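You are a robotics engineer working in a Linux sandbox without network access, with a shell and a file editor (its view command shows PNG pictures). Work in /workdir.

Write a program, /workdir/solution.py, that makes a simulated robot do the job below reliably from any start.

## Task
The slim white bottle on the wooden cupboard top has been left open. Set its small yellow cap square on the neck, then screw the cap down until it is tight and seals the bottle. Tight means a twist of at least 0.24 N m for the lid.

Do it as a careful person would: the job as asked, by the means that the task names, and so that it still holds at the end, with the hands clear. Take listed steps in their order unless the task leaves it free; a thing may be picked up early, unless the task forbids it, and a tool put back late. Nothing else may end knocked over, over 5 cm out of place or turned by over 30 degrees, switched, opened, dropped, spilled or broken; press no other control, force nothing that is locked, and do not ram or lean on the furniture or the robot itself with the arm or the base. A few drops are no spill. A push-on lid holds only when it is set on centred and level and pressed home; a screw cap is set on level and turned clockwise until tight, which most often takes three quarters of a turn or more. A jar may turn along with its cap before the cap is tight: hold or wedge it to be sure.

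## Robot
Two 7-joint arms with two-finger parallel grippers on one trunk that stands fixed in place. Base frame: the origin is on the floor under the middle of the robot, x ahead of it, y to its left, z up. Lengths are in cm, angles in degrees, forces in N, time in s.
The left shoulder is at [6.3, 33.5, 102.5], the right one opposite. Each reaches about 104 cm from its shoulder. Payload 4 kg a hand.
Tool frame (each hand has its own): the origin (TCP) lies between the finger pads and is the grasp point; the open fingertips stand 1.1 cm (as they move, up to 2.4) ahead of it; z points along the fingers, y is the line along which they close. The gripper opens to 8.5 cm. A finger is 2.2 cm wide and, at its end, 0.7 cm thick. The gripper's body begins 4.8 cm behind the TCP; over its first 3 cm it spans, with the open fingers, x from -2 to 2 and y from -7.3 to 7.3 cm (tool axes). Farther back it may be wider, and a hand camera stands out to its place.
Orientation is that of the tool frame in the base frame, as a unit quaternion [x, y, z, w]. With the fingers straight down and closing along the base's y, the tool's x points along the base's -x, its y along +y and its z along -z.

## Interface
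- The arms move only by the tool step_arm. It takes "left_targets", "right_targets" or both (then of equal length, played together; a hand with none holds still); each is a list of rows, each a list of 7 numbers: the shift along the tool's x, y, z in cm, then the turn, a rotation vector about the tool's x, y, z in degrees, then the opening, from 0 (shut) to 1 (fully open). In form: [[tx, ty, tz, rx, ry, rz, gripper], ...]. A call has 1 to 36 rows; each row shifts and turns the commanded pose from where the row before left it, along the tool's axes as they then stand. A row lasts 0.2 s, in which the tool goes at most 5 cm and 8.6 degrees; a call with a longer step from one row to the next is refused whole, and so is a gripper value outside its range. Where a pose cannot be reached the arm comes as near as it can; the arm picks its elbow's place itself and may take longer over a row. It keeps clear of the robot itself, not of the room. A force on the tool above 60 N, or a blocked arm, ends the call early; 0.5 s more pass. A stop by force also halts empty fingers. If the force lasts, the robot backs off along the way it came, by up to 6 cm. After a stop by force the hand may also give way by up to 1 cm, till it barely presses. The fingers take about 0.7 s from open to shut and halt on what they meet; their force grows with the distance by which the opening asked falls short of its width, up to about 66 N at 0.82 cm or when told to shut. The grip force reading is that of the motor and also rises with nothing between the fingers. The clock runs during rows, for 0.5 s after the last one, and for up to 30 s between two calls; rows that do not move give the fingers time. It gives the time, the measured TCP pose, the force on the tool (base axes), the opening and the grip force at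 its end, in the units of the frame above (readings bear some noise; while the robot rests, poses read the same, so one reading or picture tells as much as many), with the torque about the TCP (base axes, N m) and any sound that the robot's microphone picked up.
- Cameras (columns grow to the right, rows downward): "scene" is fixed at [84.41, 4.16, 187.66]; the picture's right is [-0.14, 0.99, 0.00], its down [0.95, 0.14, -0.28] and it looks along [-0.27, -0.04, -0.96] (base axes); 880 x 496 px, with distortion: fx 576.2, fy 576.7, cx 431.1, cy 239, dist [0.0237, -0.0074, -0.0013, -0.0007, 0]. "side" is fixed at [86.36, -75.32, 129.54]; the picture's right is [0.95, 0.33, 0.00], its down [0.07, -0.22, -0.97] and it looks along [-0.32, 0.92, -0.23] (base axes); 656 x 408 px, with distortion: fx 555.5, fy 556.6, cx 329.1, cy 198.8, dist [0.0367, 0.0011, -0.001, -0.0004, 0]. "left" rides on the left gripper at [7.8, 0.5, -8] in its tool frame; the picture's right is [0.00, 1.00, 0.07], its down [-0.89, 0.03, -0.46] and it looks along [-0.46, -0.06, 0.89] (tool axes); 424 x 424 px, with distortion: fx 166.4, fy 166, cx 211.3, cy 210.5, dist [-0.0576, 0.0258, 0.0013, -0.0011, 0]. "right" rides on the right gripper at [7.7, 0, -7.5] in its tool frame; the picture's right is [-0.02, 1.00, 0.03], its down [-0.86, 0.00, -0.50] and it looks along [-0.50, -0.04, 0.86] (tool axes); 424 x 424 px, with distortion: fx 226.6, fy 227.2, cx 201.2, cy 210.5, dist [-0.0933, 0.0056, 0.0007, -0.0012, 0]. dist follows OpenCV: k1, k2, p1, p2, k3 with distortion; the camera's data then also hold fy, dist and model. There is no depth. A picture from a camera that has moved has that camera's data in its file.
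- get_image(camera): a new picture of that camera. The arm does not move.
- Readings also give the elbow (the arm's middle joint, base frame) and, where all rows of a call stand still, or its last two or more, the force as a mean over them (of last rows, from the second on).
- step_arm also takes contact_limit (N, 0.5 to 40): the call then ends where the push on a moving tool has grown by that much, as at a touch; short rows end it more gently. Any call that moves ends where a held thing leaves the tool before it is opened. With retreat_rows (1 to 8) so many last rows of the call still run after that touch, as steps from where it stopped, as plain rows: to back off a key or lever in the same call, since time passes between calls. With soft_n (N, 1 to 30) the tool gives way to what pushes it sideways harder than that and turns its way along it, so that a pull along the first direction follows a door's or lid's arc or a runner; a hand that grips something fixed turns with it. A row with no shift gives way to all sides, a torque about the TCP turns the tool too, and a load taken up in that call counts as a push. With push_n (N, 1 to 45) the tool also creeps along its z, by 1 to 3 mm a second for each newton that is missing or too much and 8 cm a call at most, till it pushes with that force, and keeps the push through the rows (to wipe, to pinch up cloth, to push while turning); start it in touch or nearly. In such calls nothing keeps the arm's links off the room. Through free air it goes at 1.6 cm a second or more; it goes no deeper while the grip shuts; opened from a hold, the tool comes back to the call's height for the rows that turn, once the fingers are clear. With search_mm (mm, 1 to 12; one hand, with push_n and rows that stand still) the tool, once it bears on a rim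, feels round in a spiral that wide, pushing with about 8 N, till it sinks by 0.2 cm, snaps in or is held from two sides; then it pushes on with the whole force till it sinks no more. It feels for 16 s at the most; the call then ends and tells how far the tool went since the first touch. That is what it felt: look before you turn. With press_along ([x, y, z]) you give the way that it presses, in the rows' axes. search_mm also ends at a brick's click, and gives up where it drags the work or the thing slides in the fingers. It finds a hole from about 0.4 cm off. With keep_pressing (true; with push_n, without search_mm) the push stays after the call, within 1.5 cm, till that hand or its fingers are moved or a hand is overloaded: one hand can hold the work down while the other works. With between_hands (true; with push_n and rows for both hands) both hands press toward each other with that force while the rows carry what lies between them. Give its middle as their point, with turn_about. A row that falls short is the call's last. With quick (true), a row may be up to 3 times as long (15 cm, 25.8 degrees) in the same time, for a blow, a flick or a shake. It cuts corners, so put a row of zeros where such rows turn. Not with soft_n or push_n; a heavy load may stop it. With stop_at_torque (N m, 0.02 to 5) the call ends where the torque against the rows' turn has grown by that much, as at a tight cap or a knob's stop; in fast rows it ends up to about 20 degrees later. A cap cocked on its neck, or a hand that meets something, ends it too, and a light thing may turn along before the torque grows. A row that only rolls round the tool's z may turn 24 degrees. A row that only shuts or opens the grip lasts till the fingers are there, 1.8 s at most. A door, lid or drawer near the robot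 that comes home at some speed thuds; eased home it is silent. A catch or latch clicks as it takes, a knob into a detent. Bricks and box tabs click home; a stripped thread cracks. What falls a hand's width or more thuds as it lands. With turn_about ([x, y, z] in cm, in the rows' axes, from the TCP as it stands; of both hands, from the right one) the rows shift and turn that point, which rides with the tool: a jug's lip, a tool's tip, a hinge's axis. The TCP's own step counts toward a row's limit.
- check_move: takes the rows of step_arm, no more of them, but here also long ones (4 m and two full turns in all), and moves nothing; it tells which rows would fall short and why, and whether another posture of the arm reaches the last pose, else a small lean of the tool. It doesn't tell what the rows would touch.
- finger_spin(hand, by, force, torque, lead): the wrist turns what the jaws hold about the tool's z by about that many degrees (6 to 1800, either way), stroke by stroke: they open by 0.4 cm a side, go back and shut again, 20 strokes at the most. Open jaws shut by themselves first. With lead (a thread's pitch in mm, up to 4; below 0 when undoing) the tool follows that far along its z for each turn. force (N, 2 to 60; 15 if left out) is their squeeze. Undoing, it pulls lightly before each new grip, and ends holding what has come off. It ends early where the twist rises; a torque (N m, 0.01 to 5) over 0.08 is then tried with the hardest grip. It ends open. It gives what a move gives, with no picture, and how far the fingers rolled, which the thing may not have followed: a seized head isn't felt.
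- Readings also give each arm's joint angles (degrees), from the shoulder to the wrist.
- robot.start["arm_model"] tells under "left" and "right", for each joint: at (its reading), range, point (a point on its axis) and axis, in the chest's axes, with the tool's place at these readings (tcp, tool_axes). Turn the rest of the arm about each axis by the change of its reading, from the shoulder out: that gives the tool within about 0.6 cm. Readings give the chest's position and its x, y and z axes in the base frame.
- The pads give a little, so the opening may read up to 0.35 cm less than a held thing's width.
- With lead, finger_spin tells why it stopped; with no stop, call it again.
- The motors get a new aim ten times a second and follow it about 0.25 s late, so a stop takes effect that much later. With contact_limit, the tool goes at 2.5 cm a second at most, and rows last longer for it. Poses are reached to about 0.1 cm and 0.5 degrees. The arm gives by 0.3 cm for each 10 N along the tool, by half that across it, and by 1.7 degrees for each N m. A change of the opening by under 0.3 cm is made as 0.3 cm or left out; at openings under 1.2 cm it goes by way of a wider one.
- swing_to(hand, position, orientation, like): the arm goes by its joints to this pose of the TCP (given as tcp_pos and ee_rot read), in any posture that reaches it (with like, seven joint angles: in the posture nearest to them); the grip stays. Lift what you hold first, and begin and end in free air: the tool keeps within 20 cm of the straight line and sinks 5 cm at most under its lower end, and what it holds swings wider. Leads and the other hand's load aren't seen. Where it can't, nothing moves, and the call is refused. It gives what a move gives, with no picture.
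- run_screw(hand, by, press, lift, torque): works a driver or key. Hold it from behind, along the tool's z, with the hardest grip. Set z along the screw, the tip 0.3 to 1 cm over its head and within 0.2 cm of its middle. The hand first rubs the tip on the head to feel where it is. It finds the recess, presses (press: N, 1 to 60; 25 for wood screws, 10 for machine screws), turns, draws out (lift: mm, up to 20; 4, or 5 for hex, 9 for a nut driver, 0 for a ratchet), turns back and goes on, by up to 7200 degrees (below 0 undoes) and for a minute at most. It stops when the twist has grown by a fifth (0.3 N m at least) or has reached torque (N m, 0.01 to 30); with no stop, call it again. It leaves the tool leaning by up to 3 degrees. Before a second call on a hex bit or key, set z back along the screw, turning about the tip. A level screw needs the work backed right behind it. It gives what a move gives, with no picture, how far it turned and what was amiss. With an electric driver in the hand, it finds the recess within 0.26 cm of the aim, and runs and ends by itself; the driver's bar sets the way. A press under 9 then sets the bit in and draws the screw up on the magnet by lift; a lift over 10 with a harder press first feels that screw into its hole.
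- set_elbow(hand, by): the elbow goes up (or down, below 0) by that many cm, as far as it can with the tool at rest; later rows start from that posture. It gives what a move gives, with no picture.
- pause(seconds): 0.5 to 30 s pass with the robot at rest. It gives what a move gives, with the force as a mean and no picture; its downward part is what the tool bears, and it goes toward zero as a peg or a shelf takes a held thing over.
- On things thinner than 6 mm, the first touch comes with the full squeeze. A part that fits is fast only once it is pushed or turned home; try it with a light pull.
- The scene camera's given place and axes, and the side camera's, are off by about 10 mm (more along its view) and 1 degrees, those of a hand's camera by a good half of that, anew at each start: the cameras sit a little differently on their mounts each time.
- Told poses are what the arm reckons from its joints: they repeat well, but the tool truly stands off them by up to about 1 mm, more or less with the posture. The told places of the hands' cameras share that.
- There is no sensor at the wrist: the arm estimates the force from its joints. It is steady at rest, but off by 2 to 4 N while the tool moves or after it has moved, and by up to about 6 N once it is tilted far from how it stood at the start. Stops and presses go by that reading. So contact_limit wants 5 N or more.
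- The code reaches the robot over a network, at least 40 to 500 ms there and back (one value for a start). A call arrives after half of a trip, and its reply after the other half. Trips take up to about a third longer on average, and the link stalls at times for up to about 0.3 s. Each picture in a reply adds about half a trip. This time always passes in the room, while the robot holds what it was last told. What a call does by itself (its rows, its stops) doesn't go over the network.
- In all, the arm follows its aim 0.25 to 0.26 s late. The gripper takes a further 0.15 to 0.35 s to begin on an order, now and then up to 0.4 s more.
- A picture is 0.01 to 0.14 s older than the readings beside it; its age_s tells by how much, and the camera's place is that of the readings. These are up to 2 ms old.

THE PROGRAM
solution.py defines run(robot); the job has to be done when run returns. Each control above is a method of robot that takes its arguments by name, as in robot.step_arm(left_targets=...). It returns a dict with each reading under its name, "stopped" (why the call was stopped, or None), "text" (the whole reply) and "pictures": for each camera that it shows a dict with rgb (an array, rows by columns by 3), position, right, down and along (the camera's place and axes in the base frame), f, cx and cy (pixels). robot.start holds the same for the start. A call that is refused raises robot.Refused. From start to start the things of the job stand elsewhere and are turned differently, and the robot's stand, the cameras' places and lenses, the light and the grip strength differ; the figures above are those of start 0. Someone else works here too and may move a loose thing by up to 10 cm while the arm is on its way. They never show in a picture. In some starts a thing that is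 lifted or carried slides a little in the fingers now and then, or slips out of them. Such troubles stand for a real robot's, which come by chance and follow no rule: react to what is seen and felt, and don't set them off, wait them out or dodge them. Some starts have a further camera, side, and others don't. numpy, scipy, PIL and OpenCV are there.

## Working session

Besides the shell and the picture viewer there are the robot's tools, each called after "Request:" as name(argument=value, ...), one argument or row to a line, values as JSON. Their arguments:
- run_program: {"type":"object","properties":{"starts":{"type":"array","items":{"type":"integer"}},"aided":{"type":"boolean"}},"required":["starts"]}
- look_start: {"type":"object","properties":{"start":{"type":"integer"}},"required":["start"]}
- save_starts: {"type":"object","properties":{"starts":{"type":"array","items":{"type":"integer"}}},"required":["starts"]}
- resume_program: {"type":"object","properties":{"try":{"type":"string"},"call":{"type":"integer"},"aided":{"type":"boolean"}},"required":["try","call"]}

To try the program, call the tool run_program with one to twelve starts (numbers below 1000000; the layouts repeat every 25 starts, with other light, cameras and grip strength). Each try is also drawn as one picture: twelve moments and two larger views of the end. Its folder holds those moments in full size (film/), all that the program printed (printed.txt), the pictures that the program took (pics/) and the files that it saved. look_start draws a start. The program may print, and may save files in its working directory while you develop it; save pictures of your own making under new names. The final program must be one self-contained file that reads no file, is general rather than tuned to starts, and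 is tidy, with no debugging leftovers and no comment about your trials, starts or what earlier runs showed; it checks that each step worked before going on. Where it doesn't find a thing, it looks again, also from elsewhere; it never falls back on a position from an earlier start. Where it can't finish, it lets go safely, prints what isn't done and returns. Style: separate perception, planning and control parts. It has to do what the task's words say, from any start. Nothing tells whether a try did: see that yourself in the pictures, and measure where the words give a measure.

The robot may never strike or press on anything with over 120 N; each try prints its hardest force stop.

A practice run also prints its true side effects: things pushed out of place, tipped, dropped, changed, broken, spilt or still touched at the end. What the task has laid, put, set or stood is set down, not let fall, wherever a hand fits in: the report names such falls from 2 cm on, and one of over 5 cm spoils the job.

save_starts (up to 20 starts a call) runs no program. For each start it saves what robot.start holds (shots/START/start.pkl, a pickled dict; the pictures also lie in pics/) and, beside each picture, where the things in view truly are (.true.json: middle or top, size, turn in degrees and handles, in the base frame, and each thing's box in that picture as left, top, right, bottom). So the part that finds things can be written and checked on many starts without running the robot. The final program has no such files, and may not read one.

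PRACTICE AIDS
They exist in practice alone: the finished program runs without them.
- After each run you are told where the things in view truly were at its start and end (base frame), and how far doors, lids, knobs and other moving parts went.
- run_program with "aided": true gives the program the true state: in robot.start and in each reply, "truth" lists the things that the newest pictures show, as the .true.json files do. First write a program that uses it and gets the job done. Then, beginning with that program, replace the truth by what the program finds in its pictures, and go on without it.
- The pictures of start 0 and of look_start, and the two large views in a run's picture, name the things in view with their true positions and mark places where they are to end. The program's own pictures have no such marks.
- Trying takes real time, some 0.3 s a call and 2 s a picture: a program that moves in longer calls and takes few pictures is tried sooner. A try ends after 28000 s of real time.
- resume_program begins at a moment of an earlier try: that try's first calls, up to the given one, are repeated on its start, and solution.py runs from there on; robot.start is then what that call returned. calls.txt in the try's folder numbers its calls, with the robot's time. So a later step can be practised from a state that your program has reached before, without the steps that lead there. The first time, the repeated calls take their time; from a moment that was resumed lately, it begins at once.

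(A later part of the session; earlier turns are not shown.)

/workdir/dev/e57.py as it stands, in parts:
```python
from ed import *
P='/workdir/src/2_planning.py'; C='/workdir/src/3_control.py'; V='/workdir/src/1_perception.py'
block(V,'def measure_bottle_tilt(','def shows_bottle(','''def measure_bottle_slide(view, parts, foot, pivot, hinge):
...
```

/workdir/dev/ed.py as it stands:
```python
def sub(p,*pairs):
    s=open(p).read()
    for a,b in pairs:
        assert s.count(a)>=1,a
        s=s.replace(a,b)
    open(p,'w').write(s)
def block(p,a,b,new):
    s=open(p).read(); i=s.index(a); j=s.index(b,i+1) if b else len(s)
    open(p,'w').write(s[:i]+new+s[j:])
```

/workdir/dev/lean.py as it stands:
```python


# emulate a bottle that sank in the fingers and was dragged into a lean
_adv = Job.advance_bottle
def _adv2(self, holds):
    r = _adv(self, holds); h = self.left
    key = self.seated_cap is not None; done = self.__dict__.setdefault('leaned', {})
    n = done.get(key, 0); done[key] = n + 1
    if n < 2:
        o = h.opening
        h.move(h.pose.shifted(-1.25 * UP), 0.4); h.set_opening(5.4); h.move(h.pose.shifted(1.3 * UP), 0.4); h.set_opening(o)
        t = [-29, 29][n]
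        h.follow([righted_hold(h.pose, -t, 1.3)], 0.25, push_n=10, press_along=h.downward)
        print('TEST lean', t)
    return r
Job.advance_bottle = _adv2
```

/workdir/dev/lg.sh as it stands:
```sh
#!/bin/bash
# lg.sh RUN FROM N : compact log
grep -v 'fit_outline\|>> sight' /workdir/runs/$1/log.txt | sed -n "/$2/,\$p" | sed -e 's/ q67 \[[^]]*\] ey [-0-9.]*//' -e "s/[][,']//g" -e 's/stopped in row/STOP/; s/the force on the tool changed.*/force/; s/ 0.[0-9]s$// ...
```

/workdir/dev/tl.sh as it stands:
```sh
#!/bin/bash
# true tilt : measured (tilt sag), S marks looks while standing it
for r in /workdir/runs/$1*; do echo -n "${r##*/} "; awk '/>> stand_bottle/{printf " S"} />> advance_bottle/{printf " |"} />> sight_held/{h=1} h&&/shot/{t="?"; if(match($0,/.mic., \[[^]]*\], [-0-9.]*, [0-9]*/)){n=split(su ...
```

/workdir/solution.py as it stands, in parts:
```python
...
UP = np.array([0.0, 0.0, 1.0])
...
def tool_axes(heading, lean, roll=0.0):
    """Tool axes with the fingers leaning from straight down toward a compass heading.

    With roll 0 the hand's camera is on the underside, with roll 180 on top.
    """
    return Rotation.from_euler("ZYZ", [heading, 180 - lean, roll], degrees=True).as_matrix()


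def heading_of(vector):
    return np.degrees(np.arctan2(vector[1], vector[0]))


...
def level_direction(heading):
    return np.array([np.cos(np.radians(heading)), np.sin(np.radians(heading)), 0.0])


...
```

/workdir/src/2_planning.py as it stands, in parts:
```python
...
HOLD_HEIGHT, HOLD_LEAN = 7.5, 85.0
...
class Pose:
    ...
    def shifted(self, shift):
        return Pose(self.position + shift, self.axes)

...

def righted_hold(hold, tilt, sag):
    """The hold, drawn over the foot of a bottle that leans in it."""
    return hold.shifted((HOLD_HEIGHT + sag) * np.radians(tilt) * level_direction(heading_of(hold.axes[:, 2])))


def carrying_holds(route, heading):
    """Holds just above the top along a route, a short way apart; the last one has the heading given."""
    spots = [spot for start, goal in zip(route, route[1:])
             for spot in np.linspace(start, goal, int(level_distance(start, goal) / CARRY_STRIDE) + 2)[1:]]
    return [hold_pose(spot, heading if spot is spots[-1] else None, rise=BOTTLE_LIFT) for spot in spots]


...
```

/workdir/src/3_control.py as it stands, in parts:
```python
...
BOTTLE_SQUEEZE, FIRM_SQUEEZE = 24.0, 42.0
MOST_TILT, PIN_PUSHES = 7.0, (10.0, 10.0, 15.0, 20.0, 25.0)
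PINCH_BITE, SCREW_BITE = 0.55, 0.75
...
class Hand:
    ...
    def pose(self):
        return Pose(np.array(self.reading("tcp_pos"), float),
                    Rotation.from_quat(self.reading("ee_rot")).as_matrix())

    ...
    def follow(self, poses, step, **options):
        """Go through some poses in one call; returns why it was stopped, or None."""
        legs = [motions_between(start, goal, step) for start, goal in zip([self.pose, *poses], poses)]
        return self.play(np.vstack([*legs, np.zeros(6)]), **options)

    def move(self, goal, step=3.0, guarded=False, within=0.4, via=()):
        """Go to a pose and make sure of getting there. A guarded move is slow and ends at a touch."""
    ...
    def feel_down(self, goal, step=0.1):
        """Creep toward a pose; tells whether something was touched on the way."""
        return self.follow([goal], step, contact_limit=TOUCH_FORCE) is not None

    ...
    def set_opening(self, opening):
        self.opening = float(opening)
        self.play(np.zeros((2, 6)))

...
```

Request:
run_program(
  starts=[63,134,118,233,140],
  aided=true,
)

```text
start 63: the program ran to its end; ended at 300 s after 168 calls; force stops 0; side effects: none; picture: runs/050_start63/film.png
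truly, at the start (base frame, cm): micellar water bottle middle [92.3, 4.5, 97.9], turned 141.0 degrees; teaspoon middle [61.1, -27.3, 92.0], turned 174.0 degrees; lid middle [67.9, -0.4, 92.2], turned 129.0 degrees; mug middle [65.8, -36.6, 96.0], turned -107.0 degrees
truly, at the end (base frame, cm): micellar water bottle middle [92.1, 4.6, 97.9], turned 138.0 degrees; lid middle [92.1, 4.6, 104.0], turned -131.0 degrees; scent diffuser mist key middle [78.4, 34.1, 95.0], slid to -0.0 (shut 0.0, open 0.2); scent diffuser lid middle [86.6, 37.1, 104.1], turned to -0.0 degrees (shut 0.0, open 80.0); scent diffuser middle [84.8, 37.1, 96.5], turned -90.0 degrees; teaspoon middle [61.1, -27.3, 92.0], turned 174.0 degrees; lid middle [102.6, 14.4, 98.7], turned -120.0 degrees; mug middle [65.8, -36.6, 96.0], turned -107.0 degrees; lid middle [103.3, 21.0, 98.7], turned -59.0 degrees; oil dropper bottle middle [102.6, 14.4, 95.3], turned -120.0 degrees; camomile box middle [97.4, 18.8, 146.3], turned -93.0 degrees
truly, parts that move: scent diffuser mist key slides from 0 (shut) to 2 (open) mm: -0 at the start, -0 to -0 on the way, -0 at the end; scent diffuser lid turns from 0 (shut) to 80 (open) degrees: -0 at the start, -0 to -0 on the way, -0 at the end
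TEST lean -29
TEST lean 29
The cap is tight: 0.61 N m after 290 degrees.
TEST lean -29
Done: the bottle stands closed in its place.

start 134: the program ran to its end; ended at 304 s after 162 calls; force stops 0; side effects: none; picture: runs/050_start134/film.png
truly, at the start (base frame, cm): micellar water bottle middle [83.5, -11.7, 96.7], turned 134.0 degrees; teaspoon middle [58.5, -36.4, 90.7], turned -151.0 degrees; mug middle [56.6, -51.0, 94.8], turned -92.0 degrees; lid middle [72.2, -15.4, 90.9], turned 55.0 degrees
truly, at the end (base frame, cm): micellar water bottle middle [83.6, -11.7, 96.7], turned 127.0 degrees; scent diffuser mist key middle [83.1, 25.3, 93.7], slid to -0.0 (shut 0.0, open 0.2); scent diffuser lid middle [91.5, 27.4, 102.8], turned to -0.0 degrees (shut 0.0, open 80.0); lid middle [83.6, -11.7, 102.8], turned 156.0 degrees; scent diffuser middle [89.8, 27.6, 95.2], turned -96.0 degrees
truly, parts that move: scent diffuser mist key slides from 0 (shut) to 2 (open) mm: -0 at the start, -0 to -0 on the way, -0 at the end; scent diffuser lid turns from 0 (shut) to 80 (open) degrees: -0 at the start, -0 to -0 on the way, -0 at the end
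TEST lean -29
TEST lean 29
The cap is tight: 0.48 N m after 274 degrees.
Trying again: the left hand fell short of its goal
TEST lean 29
Done: the bottle stands closed in its place.

start 118: the program ran to its end; ended at 294 s after 150 calls; force stops 0; side effects: none; picture: runs/050_start118/film.png
truly, at the start (base frame, cm): micellar water bottle middle [54.3, 6.0, 97.6], turned 16.0 degrees; teaspoon middle [65.7, -29.8, 91.7], turned 176.0 degrees; mug middle [63.5, -39.7, 95.7], turned -102.0 degrees
truly, at the end (base frame, cm): micellar water bottle middle [54.1, 6.2, 97.6], turned 20.0 degrees; lid middle [54.1, 6.2, 103.7], turned -179.0 degrees; lid middle [90.0, 14.8, 98.4], turned -80.0 degrees; lid middle [89.6, 9.2, 98.4], turned -87.0 degrees; scent diffuser mist key middle [81.8, 28.6, 94.7], slid to -0.0 (shut 0.0, open 0.2); scent diffuser lid middle [90.1, 31.3, 103.8], turned to -0.0 degrees (shut 0.0, open 80.0); oil dropper bottle middle [90.0, 14.8, 95.0], turned -80.0 degrees; oil dropper bottle middle [89.6, 9.2, 95.0], turned -87.0 degrees; scent diffuser middle [88.3, 31.4, 96.2], turned -92.0 degrees; teaspoon middle [65.7, -29.8, 91.7], turned 176.0 degrees; mug middle [63.5, -39.7, 95.7], turned -102.0 degrees
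truly, parts that move: scent diffuser mist key slides from 0 (shut) to 2 (open) mm: -0 at the start, -0 to -0 on the way, -0 at the end; scent diffuser lid turns from 0 (shut) to 80 (open) degrees: -0 at the start, -0 to -0 on the way, -0 at the end
TEST lean -29
TEST lean 29
The cap is tight: 0.58 N m after 273 degrees.
TEST lean -29
TEST lean 29
Done: the bottle stands closed in its place.

start 233: the program ran to its end; ended at 286 s after 156 calls; force stops 0; side effects: none; picture: runs/050_start233/film.png
truly, at the start (base frame, cm): micellar water bottle middle [76.2, -17.5, 98.4], turned -46.0 degrees; teaspoon middle [58.2, -34.0, 92.5], turned 176.0 degrees; lid middle [66.1, -19.0, 92.7], turned 83.0 degrees
truly, at the end (base frame, cm): micellar water bottle middle [76.1, -17.4, 98.4], turned -52.0 degrees; scent diffuser mist key middle [81.1, 24.6, 95.5], slid to -0.0 (shut 0.0, open 0.2); lid middle [87.3, 4.9, 99.2], turned -119.0 degrees; scent diffuser lid middle [89.6, 26.9, 104.6], turned to -0.0 degrees (shut 0.0, open 80.0); lid middle [89.7, 10.4, 99.2], turned -125.0 degrees; oil dropper bottle middle [87.3, 4.9, 95.8], turned -119.0 degrees; oil dropper bottle middle [89.7, 10.4, 95.8], turned -125.0 degrees; scent diffuser middle [87.8, 27.0, 97.0], turned -95.0 degrees; lid middle [76.1, -17.4, 104.5], turned 175.0 degrees; teaspoon middle [58.2, -34.0, 92.5], turned 176.0 degrees; scent diffuser plug middle [107.5, 16.3, 103.3], turned -95.0 degrees
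truly, parts that move: scent diffuser mist key slides from 0 (shut) to 2 (open) mm: -0 at the start, -0 to -0 on the way, -0 at the end; scent diffuser lid turns from 0 (shut) to 80 (open) degrees: -0 at the start, -0 to -0 on the way, -0 at the end
TEST lean -29
TEST lean 29
The cap is tight: 0.51 N m after 273 degrees.
TEST lean -29
TEST lean 29
Done: the bottle stands closed in its place.

start 140: the program ran to its end; ended at 319 s after 179 calls; force stops 0; side effects: none; picture: runs/050_start140/film.png
truly, at the start (base frame, cm): micellar water bottle middle [84.3, 4.1, 98.4], turned 20.0 degrees; teaspoon middle [66.4, -18.1, 92.5], turned 157.0 degrees; scent diffuser mist key middle [73.8, 43.2, 95.5], slid to -0.0 (shut 0.0, open 0.2)
truly, at the end (base frame, cm): micellar water bottle middle [84.1, 4.3, 98.4], turned 13.0 degrees; lid middle [84.1, 4.3, 104.5], turned 162.0 degrees; scent diffuser mist key middle [73.8, 43.2, 95.5], slid to -0.0 (shut 0.0, open 0.2); teaspoon middle [66.4, -18.1, 92.5], turned 157.0 degrees; scent diffuser lid middle [81.6, 47.2, 104.6], turned to -0.0 degrees (shut 0.0, open 80.0); mint tea box middle [96.2, 18.6, 144.3], turned 2.0 degrees; scent diffuser middle [79.9, 47.0, 97.0], turned -83.0 degrees; lid middle [101.2, 26.3, 99.2], turned -111.0 degrees; mug middle [66.6, -38.1, 96.5], turned -54.0 degrees; lid middle [99.8, 32.9, 99.2], turned -68.0 degrees; oil dropper bottle middle [101.2, 26.3, 95.8], turned -111.0 degrees
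truly, parts that move: scent diffuser mist key slides from 0 (shut) to 2 (open) mm: -0 at the start, -0 to -0 on the way, -0 at the end; scent diffuser lid turns from 0 (shut) to 80 (open) degrees: -0 at the start, -0 to -0 on the way, -0 at the end; kettle lid turns from 0 (shut) to 82 (open) degrees: -0 at the start, -0 to -0 on the way, -0 at the end
TEST lean -29
TEST lean 29
The cap is tight: 0.45 N m after 273 degrees.
TEST lean -29
TEST lean 29
Done: the bottle stands closed in its place.
```

```bash
cd /workdir; dev/tl.sh 050; dev/lg.sh 050_start134 '>> stand_bottle' 12
```

```text
050_start118  | S 1:-3/1.1 | S 1:2/1.3 | S 0:2/-0.1 | S 1:-1/1.4 | S 0:-1/1.4 | S 0:-1/-0.1
050_start134  | 0:1/-0.1 0:0/-0.1 S 22:-23/0.9 3:-2/1.0 | S 0:1/1.2 | S 0:1/-0.1 | 0:-2/0.9 S 0:-2/0.2 | 1:-2/0.1 S 0:-1/1.5 | S 0:-2/0.0
050_start140  | 1:-0/0.1 0:0/0.1 0:-1/0.2 0:-0/0.2 S 0:-1/1.4 | S 0:-0/1.4 | S 0:1/0.1 | S 0:0/0.1 | 0:-1/0.1 0:-0/0.0 S 0:-1/1.6 | S 0:-0/1.6 | S 0:-1/0.0
050_start233  | 0:2/0.1 S 1:-10/1.2 0:1/1.4 | S 0:-7/1.3 1:-6/1.4 | S 1:-5/-0.1 | 0:0/0.0 S 1:-2/1.5 | S 0:-1/1.5 | S 0:-2/-0.0
050_start63  | 2:3/0.1 2:3/0.1 4:4/0.3 4:5/0.3 S 31:-26/1.1 22:-17/1.1 4:-3/1.2 | S 1:2/1.2 | S 2:-1/0.2 | S 0:1/-0.1 | 4:-6/0.5 4:-6/0.4 4:-6/0.4 S 25:-28/1.4 0:-2/1.4

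>> stand_bottle
 #40 L 78.0 64.86 -9.64 98.7 F 2.1 5.2 3.1 w 4.52 29.1 STOP 5  force
 #41 shot 15 left (mic 64.5 -9.2 96.8 111.0 22) (lid 72.2 -15.4 90.9 55.0 0)
  = measure_bottle_slide (-22.72 0.89) 1.1s
  = sight_held_bottle (-22.72 0.89) 1.1s
 #42 L 83.1 62.79 -7.08 98.86 F 4.0 4.4 9.5 w 4.52 28.1
 #43 shot 16 left (mic 62.8 -7.1 96.8 112.0 3) (lid 72.2 -15.4 90.9 55.0 0)
  = measure_bottle_slide (-1.89 1.03) 1.0s
  = sight_held_bottle (-1.89 1.03) 1.0s
>> regrip_bottle
>> release_bottle
```

```bash
cd /workdir/dev && cat > e58.py <<'EOF'
from ed import *
P='/workdir/src/2_planning.py'; C='/workdir/src/3_control.py'
block(P,'def righted_hold(','def carrying_holds(','''def righted_hold(hold, tilt, sag):
    """The hold, drawn over the foot of a bottle that leans in it and pitched along as far as the top allows."""
    heading, lean = heading_of(hold.axes[:, 2]), np.degrees(np.arccos(-hold.axes[2, 2]))
    return Pose(hold.position + (HOLD_HEIGHT + sag) * np.radians(tilt) * level_direction(heading),
                tool_axes(heading, np.clip(lean - tilt, 65, 92), 180))


''')
sub(C,('(10.0, 10.0, 15.0, 20.0, 25.0)','(10.0, 14.0, 18.0, 22.0, 22.0)'))
sub('/workdir/dev/lean.py',('''        h.move(h.pose.shifted(-1.25 * UP), 0.4); h.set_opening(5.4); h.move(h.pose.shifted(1.3 * UP), 0.4); h.set_opening(o)
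        t = [-29, 29][n]
        h.follow([righted_hold(h.pose, -t, 1.3)], 0.25, push_n=10, press_along=h.downward)
''','''        p = h.pose; hd = heading_of(p.axes[:, 2]); t = [-29, 29][n]
        h.feel_down(p.shifted(-1.4 * UP), 0.2); h.set_opening(5.4)
        if t > 0:
            h.move(Pose(p.position, tool_axes(hd, 57, 180)), 0.4); h.set_opening(o); h.move(h.pose.shifted(UP)); h.move(p.shifted(UP))
        else:
            h.move(p, 0.4); h.set_opening(4.55)
            h.follow([p.shifted(4.4 * level_direction(hd))], 0.25, push_n=12, press_along=h.downward); h.set_opening(o); h.move(h.pose.shifted(UP))
'''))
EOF
python3 e58.py && ../build.sh dev && cat lean.py >> ../solution.py
```

```text
(no output)
```

Request:
run_program(
  starts=[134,118,233,140,211],
  aided=true,
)

```text
start 134: the program ran to its end; ended at 355 s after 180 calls; force stops 0; side effects: none; picture: runs/051_start134/film.png
truly, at the start (base frame, cm): micellar water bottle middle [83.5, -11.7, 96.7], turned 134.0 degrees; teaspoon middle [58.5, -36.4, 90.7], turned -151.0 degrees; mug middle [56.6, -51.0, 94.8], turned -92.0 degrees; lid middle [72.2, -15.4, 90.9], turned 55.0 degrees
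truly, at the end (base frame, cm): micellar water bottle middle [83.5, -11.7, 96.7], turned 128.0 degrees; scent diffuser mist key middle [83.1, 25.3, 93.7], slid to -0.0 (shut 0.0, open 0.2); scent diffuser lid middle [91.5, 27.4, 102.8], turned to -0.0 degrees (shut 0.0, open 80.0); lid middle [83.5, -11.7, 102.8], turned 156.0 degrees; scent diffuser middle [89.8, 27.6, 95.2], turned -96.0 degrees
truly, parts that move: scent diffuser mist key slides from 0 (shut) to 2 (open) mm: -0 at the start, -0 to -0 on the way, -0 at the end; scent diffuser lid turns from 0 (shut) to 80 (open) degrees: -0 at the start, -0 to -0 on the way, -0 at the end
TEST lean -29
TEST lean 29
The cap is tight: 0.54 N m after 273 degrees.
TEST lean -29
TEST lean 29
Done: the bottle stands closed in its place.

start 118: the program ran to its end; ended at 318 s after 160 calls; force stops 0; side effects: none; picture: runs/051_start118/film.png
truly, at the start (base frame, cm): micellar water bottle middle [54.3, 6.0, 97.6], turned 16.0 degrees; teaspoon middle [65.7, -29.8, 91.7], turned 176.0 degrees; mug middle [63.5, -39.7, 95.7], turned -102.0 degrees
truly, at the end (base frame, cm): micellar water bottle middle [54.3, 6.0, 97.6], turned 19.0 degrees; lid middle [54.3, 6.0, 103.7], turned -179.0 degrees; lid middle [90.0, 14.8, 98.4], turned -80.0 degrees; lid middle [89.6, 9.2, 98.4], turned -87.0 degrees; scent diffuser mist key middle [81.8, 28.6, 94.7], slid to -0.0 (shut 0.0, open 0.2); scent diffuser lid middle [90.1, 31.3, 103.8], turned to -0.0 degrees (shut 0.0, open 80.0); oil dropper bottle middle [90.0, 14.8, 95.0], turned -80.0 degrees; oil dropper bottle middle [89.6, 9.2, 95.0], turned -87.0 degrees; scent diffuser middle [88.3, 31.4, 96.2], turned -92.0 degrees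; teaspoon middle [65.7, -29.8, 91.7], turned 176.0 degrees; mug middle [63.5, -39.7, 95.7], turned -102.0 degrees
truly, parts that move: scent diffuser mist key slides from 0 (shut) to 2 (open) mm: -0 at the start, -0 to -0 on the way, -0 at the end; scent diffuser lid turns from 0 (shut) to 80 (open) degrees: -0 at the start, -0 to -0 on the way, -0 at the end
TEST lean -29
TEST lean 29
The cap is tight: 0.58 N m after 274 degrees.
TEST lean -29
TEST lean 29
Done: the bottle stands closed in its place.

start 233: the program ran to its end; ended at 330 s after 185 calls; force stops 0; side effects: none; picture: runs/051_start233/film.png
truly, at the start (base frame, cm): micellar water bottle middle [76.2, -17.5, 98.4], turned -46.0 degrees; teaspoon middle [58.2, -34.0, 92.5], turned 176.0 degrees; lid middle [66.1, -19.0, 92.7], turned 83.0 degrees
truly, at the end (base frame, cm): micellar water bottle middle [76.1, -17.5, 98.4], turned -58.0 degrees; scent diffuser mist key middle [81.1, 24.6, 95.5], slid to -0.0 (shut 0.0, open 0.2); lid middle [87.3, 4.9, 99.2], turned -119.0 degrees; scent diffuser lid middle [89.6, 26.9, 104.6], turned to -0.0 degrees (shut 0.0, open 80.0); lid middle [89.7, 10.4, 99.2], turned -125.0 degrees; lid middle [76.1, -17.5, 104.5], turned 164.0 degrees; oil dropper bottle middle [87.3, 4.9, 95.8], turned -119.0 degrees; teaspoon middle [58.2, -34.0, 92.5], turned 176.0 degrees; mug middle [59.1, -47.6, 96.5], turned -128.0 degrees; oil dropper bottle middle [89.7, 10.4, 95.8], turned -125.0 degrees; scent diffuser middle [87.8, 27.0, 97.0], turned -95.0 degrees; teapot lid middle [87.9, -47.3, 104.7], turned -163.0 degrees; scent diffuser plug middle [107.5, 16.3, 103.3], turned -95.0 degrees
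truly, parts that move: scent diffuser mist key slides from 0 (shut) to 2 (open) mm: -0 at the start, -0 to -0 on the way, -0 at the end; scent diffuser lid turns from 0 (shut) to 80 (open) degrees: -0 at the start, -0 to -0 on the way, -0 at the end
Trying again: a held thing left the fingers
TEST lean 29
The cap is tight: 0.45 N m after 272 degrees.
Trying again: a held thing left the fingers
TEST lean 29
Done: the bottle stands closed in its place.

start 140: the program ran to its end; ended at 401 s after 226 calls; force stops 0; side effects: none; picture: runs/051_start140/film.png
truly, at the start (base frame, cm): micellar water bottle middle [84.3, 4.1, 98.4], turned 20.0 degrees; teaspoon middle [66.4, -18.1, 92.5], turned 157.0 degrees; scent diffuser mist key middle [73.8, 43.2, 95.5], slid to -0.0 (shut 0.0, open 0.2)
truly, at the end (base frame, cm): micellar water bottle middle [84.3, 4.1, 98.4], turned 12.0 degrees; lid middle [84.3, 4.1, 104.5], turned 152.0 degrees; mug middle [66.6, -38.1, 96.5], turned -54.0 degrees; scent diffuser mist key middle [73.8, 43.2, 95.5], slid to -0.0 (shut 0.0, open 0.2); teaspoon middle [66.4, -18.1, 92.5], turned 157.0 degrees; scent diffuser lid middle [81.6, 47.2, 104.6], turned to -0.0 degrees (shut 0.0, open 80.0); mint tea box middle [96.2, 18.6, 144.3], turned 2.0 degrees; kettle lid middle [88.7, -54.1, 113.2], turned to -0.0 degrees (shut 0.0, open 82.0); teapot lid middle [90.7, -27.3, 104.7], turned -108.0 degrees; scent diffuser middle [79.9, 47.0, 97.0], turned -83.0 degrees; lid middle [101.2, 26.3, 99.2], turned -111.0 degrees; lid middle [99.8, 32.9, 99.2], turned -68.0 degrees; oil dropper bottle middle [101.2, 26.3, 95.8], turned -111.0 degrees
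truly, parts that move: scent diffuser mist key slides from 0 (shut) to 2 (open) mm: -0 at the start, -0 to -0 on the way, -0 at the end; scent diffuser lid turns from 0 (shut) to 80 (open) degrees: -0 at the start, -0 to -0 on the way, -0 at the end; kettle lid turns from 0 (shut) to 82 (open) degrees: -0 at the start, -0 to -0 on the way, -0 at the end
TEST lean -29
TEST lean 29
The cap is tight: 0.46 N m after 287 degrees.
TEST lean -29
TEST lean 29
Done: the bottle stands closed in its place.

start 211: the program ran to its end; ended at 238 s after 122 calls; force stops 0; side effects: nail remover tipped; spilled 68 ml or g; nail remover was pushed out of place; something was spilt; picture: runs/051_start211/film.png
truly, at the start (base frame, cm): micellar water bottle middle [87.5, -18.7, 97.5], turned 22.0 degrees; mug middle [59.4, -49.0, 95.6], turned -104.0 degrees; teaspoon middle [65.3, -39.8, 91.6], turned 146.0 degrees; lid middle [70.7, -20.7, 91.8], turned 74.0 degrees
truly, at the end (base frame, cm): micellar water bottle middle [70.0, -17.5, 93.3], turned 48.0 degrees; scent diffuser mist key middle [87.3, 21.1, 94.6], slid to -0.0 (shut 0.0, open 0.2); scent diffuser lid middle [95.6, 23.6, 103.7], turned to -0.0 degrees (shut 0.0, open 80.0); lid middle [96.1, 6.4, 98.3], turned -64.0 degrees; lid middle [94.8, 0.7, 98.3], turned -48.0 degrees; scent diffuser middle [93.9, 23.7, 96.1], turned -93.0 degrees; mug middle [59.4, -49.0, 95.6], turned -104.0 degrees; oil dropper bottle middle [96.1, 6.4, 94.9], turned -64.0 degrees; teaspoon middle [65.3, -39.8, 91.6], turned 146.0 degrees; oil dropper bottle middle [94.8, 0.7, 94.9], turned -48.0 degrees; lid middle [68.6, -28.8, 91.8], turned 72.0 degrees
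truly, parts that move: scent diffuser mist key slides from 0 (shut) to 2 (open) mm: -0 at the start, -0 to -0 on the way, -0 at the end; scent diffuser lid turns from 0 (shut) to 80 (open) degrees: -0 at the start, -0 to -0 on the way, -0 at the end
TEST lean -29
Trying again: the bottle was not found
Trying again: the bottle was not found
Trying again: the bottle was not found
Trying again: the bottle was not found
Not done: the cap is not on the bottle (the bottle was not found).
```

```bash
cd /workdir; dev/tl.sh 051; for r in runs/051*; do grep -A1 '= sight_held' $r/log.txt | grep -v 'sight_held\|>>\|--' | awk '{gsub(/[][,]/,""); if ($10+0>4) printf "%s/%s/%s ",$8,$9,$10} END{print ""}'; done
```

```text
051_start118  | S 0:0/0.0 | S 28:29/1.5 0:-0/1.5 | S 0:1/-0.1 | S 1:0/0.0 | S 28:28/1.3 1:-1/1.5 | S 0:-1/-0.2
051_start134  | 0:1/-0.1 0:1/-0.1 S 31:-30/-1.0 23:-18/-0.9 14:-9/-1.0 5:-8/-1.1 0:0/0.0 | S 28:34/0.9 3:-3/0.8 | S 0:1/0.1 | 0:-2/0.1 0:-2/0.1 S 1:0/0.0 | S 28:26/0.4 4:5/1.4 | S 0:-1/-0.1
051_start140  | 0:0/-0.1 0:0/-0.0 0:0/0.0 0:-0/0.0 S 0:0/0.0 | S 28:34/1.3 3:-5/1.4 | S 0:-0/0.2 | S 0:-1/0.2 | S 0:-0/0.1 | 0:-1/0.1 1:-1/0.0 S 1:0/0.0 | S 29:36/0.5 2:2/1.5 | S 0:-1/0.1
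051_start211  | 0:-2/0.1 0:1/0.1 S 0:0/0.0
051_start233  | 0:1/0.0 S 0:-0/0.5 | S 29:30/1.0 2:1/1.4 | S 0:0/0.2 | 0:-2/0.1 S 0:-2/1.2 | S 29:31/1.0 0:-0/1.7 | S 0:-2/0.0
-1.0/1.4/8.9 -0.1/1.8/8.4 
5.0/1.9/10.3 5.8/1.4/12.5 4.6/2.8/15.5 5.7/0.5/19.5 -0.2/8.1/12.0 2.3/3.6/12.1 
-6.6/3.4/13.6 -6.2/2.3/13.8 

-0.1/1.4/11.7 -0.3/-0.8/9.9 
```

```bash
cd /workdir && ls && cat dev/lg.sh && dev/lg.sh 051_start211 '>> stand_bottle' 60; cat dev/lean.py
```

```text
__pycache__
build.sh
dev
dev_list.py
pics
runs
shots
solution.py
src
start0
#!/bin/bash
# lg.sh RUN FROM N : compact log
grep -v 'fit_outline\|>> sight' /workdir/runs/$1/log.txt | sed -n "/$2/,\$p" | sed -e 's/ q67 \[[^]]*\] ey [-0-9.]*//' -e "s/[][,']//g" -e 's/stopped in row/STOP/; s/the force on the tool changed.*/force/; s/ 0.[0-9]s$//; s/(right hand)://; s/(left hand)://' | awk '/= twist/{printf " tw %s",$3; next} {printf "\n%s",$0}' | head -$3 | cut -c1-150

>> stand_bottle
 #42 L 92.5 65.56 -12.47 98.34 F 3.1 3.5 -2.6 w 4.36 19.2
 #43 shot 15 left (mic 64.5 -11.0 100.2 21.0 0) (lid 70.7 -20.7 91.8 74.0 0)
  = measure_bottle_slide (0.00 0.00) 1.2s
  = sight_held_bottle (0.00 0.00) 1.2s
>> regrip_bottle
>> release_bottle
 #44 L 96.2 65.57 -12.47 98.37 F 3.1 3.4 -1.7 w 8.52 0.1
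 #45 shot 16 left (mic 70.0 -17.5 93.3 48.0 90) (lid 68.6 -28.8 91.8 72.0 0)
  = fit_bottle None
  ! sight_bottle Setback(the bottle is not where it was)
  ! release_bottle Setback(the bottle is not where it was)
>> withdraw
 #46 L 98.3 65.57 -12.47 98.36 F 3.1 3.4 -1.6 w 8.52 0.0
 #47 L 100.4 63.15 -9.23 99.03 F 2.5 1.8 0.5 w 8.52 0.0
 #48 L 102.6 61.48 -6.84 103.44 F 3.1 1.2 0.8 w 8.52 0.1
 #49 L 105.3 60.86 -6.04 110.53 F 1.7 2.4 0.9 w 8.52 0.1
 #50 L 108.1 64.0 14.04 117.1 F 1.9 2.6 1.2 w 8.52 0.0
>> take_bottle
>> seek_bottle
 #51 shot 17 left (mic 70.0 -17.5 93.3 48.0 90) (lid 68.6 -28.8 91.8 72.0 0)
 #52 R 109.9 49.96 -11.95 128.03 F 0.3 0.8 -1.3 w 5.24 0.0
 #53 shot 18 right (mic 70.0 -17.5 93.3 48.0 90) (lid 68.6 -28.8 91.8 72.0 0)
 #54 R 113.1 54.87 -32.11 125.95 F 1.8 0.6 -1.5 w 5.24 0.2
 #55 shot 19 right (mic 70.0 -17.5 93.3 48.0 90) (lid 68.6 -28.8 91.8 72.0 0)
  = fit_bottle None
  = find_bottle None
 #56 R 117.8 42.13 0.16 126.87 F 2.0 -0.7 0.3 w 5.24 0.0
 #57 shot 20 right (mic 70.0 -17.5 93.3 48.0 90)
  = find_bottle None
 #58 R 121.3 60.03 -8.06 121.93 F 0.5 0.1 0.4 w 5.24 0.0
 #59 shot 21 right (mic 70.0 -17.5 93.3 48.0 90) (lid 68.6 -28.8 91.8 72.0 0)
  = fit_bottle None
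  = find_bottle None 1.6s
 #60 R 126.2 43.91 -25.96 123.94 F 1.9 0.7 0.2 w 5.24 0.0
 #61 shot 22 right (mic 70.0 -17.5 93.3 48.0 90) (lid 68.6 -28.8 91.8 72.0 0)
  = fit_bottle None
  = find_bottle None 1.6s
  ! seek_bottle Setback(the bottle was not found)
  ! take_bottle Setback(the bottle was not found)
>> take_bottle
>> seek_bottle
 #62 shot 23 left (mic 70.0 -17.5 93.3 48.0 90) (lid 68.6 -28.8 91.8 72.0 0)
 #63 R 131.3 50.16 -11.99 127.98 F 0.9 1.0 -0.3 w 5.24 0.0
 #64 shot 24 right (mic 70.0 -17.5 93.3 48.0 90) (lid 68.6 -28.8 91.8 72.0 0)
 #65 R 134.4 54.95 -32.11 125.86 F 0.9 -0.3 -0.1 w 5.24 0.0
 #66 shot 25 right (mic 70.0 -17.5 93.3 48.0 90) (lid 68.6 -28.8 91.8 72.0 0)
  = find_bottle None
 #67 R 139.0 42.11 0.13 127.04 F 1.3 0.6 -0.6 w 5.24 0.2
 #68 shot 26 right (mic 70.0 -17.5 93.3 48.0 90)
  = find_bottle None
 #69 R 142.6 60.12 -8.06 121.84 F 1.6 0.5 -0.1 w 5.24 0.0
 #70 shot 27 right (mic 70.0 -17.5 93.3 48.0 90) (lid 68.6 -28.8 91.8 72.0 0)
  = fit_bottle None
  = find_bottle None 1.5s
 #71 R 147.5 43.85 -25.92 123.94 F 1.1 0.5 0.3 w 5.24 0.0
 #72 shot 28 right (mic 70.0 -17.5 93.3 48.0 90) (lid 68.6 -28.8 91.8 72.0 0)
  = fit_bottle None
  = find_bottle None 1.6s


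# emulate a bottle that sank in the fingers and was dragged into a lean
_adv = Job.advance_bottle
def _adv2(self, holds):
    r = _adv(self, holds); h = self.left
    key = self.seated_cap is not None; done = self.__dict__.setdefault('leaned', {})
    n = done.get(key, 0); done[key] = n + 1
    if n < 2:
        o = h.opening
        p = h.pose; hd = heading_of(p.axes[:, 2]); t = [-29, 29][n]
        h.feel_down(p.shifted(-1.4 * UP), 0.2); h.set_opening(5.4)
        if t > 0:
            h.move(Pose(p.position, tool_axes(hd, 57, 180)), 0.4); h.set_opening(o); h.move(h.pose.shifted(UP)); h.move(p.shifted(UP))
        else:
            h.move(p, 0.4); h.set_opening(4.55)
            h.follow([p.shifted(4.4 * level_direction(hd))], 0.25, push_n=12, press_along=h.downward); h.set_opening(o); h.move(h.pose.shifted(UP))
        print('TEST lean', t)
    return r
Job.advance_bottle = _adv2
```

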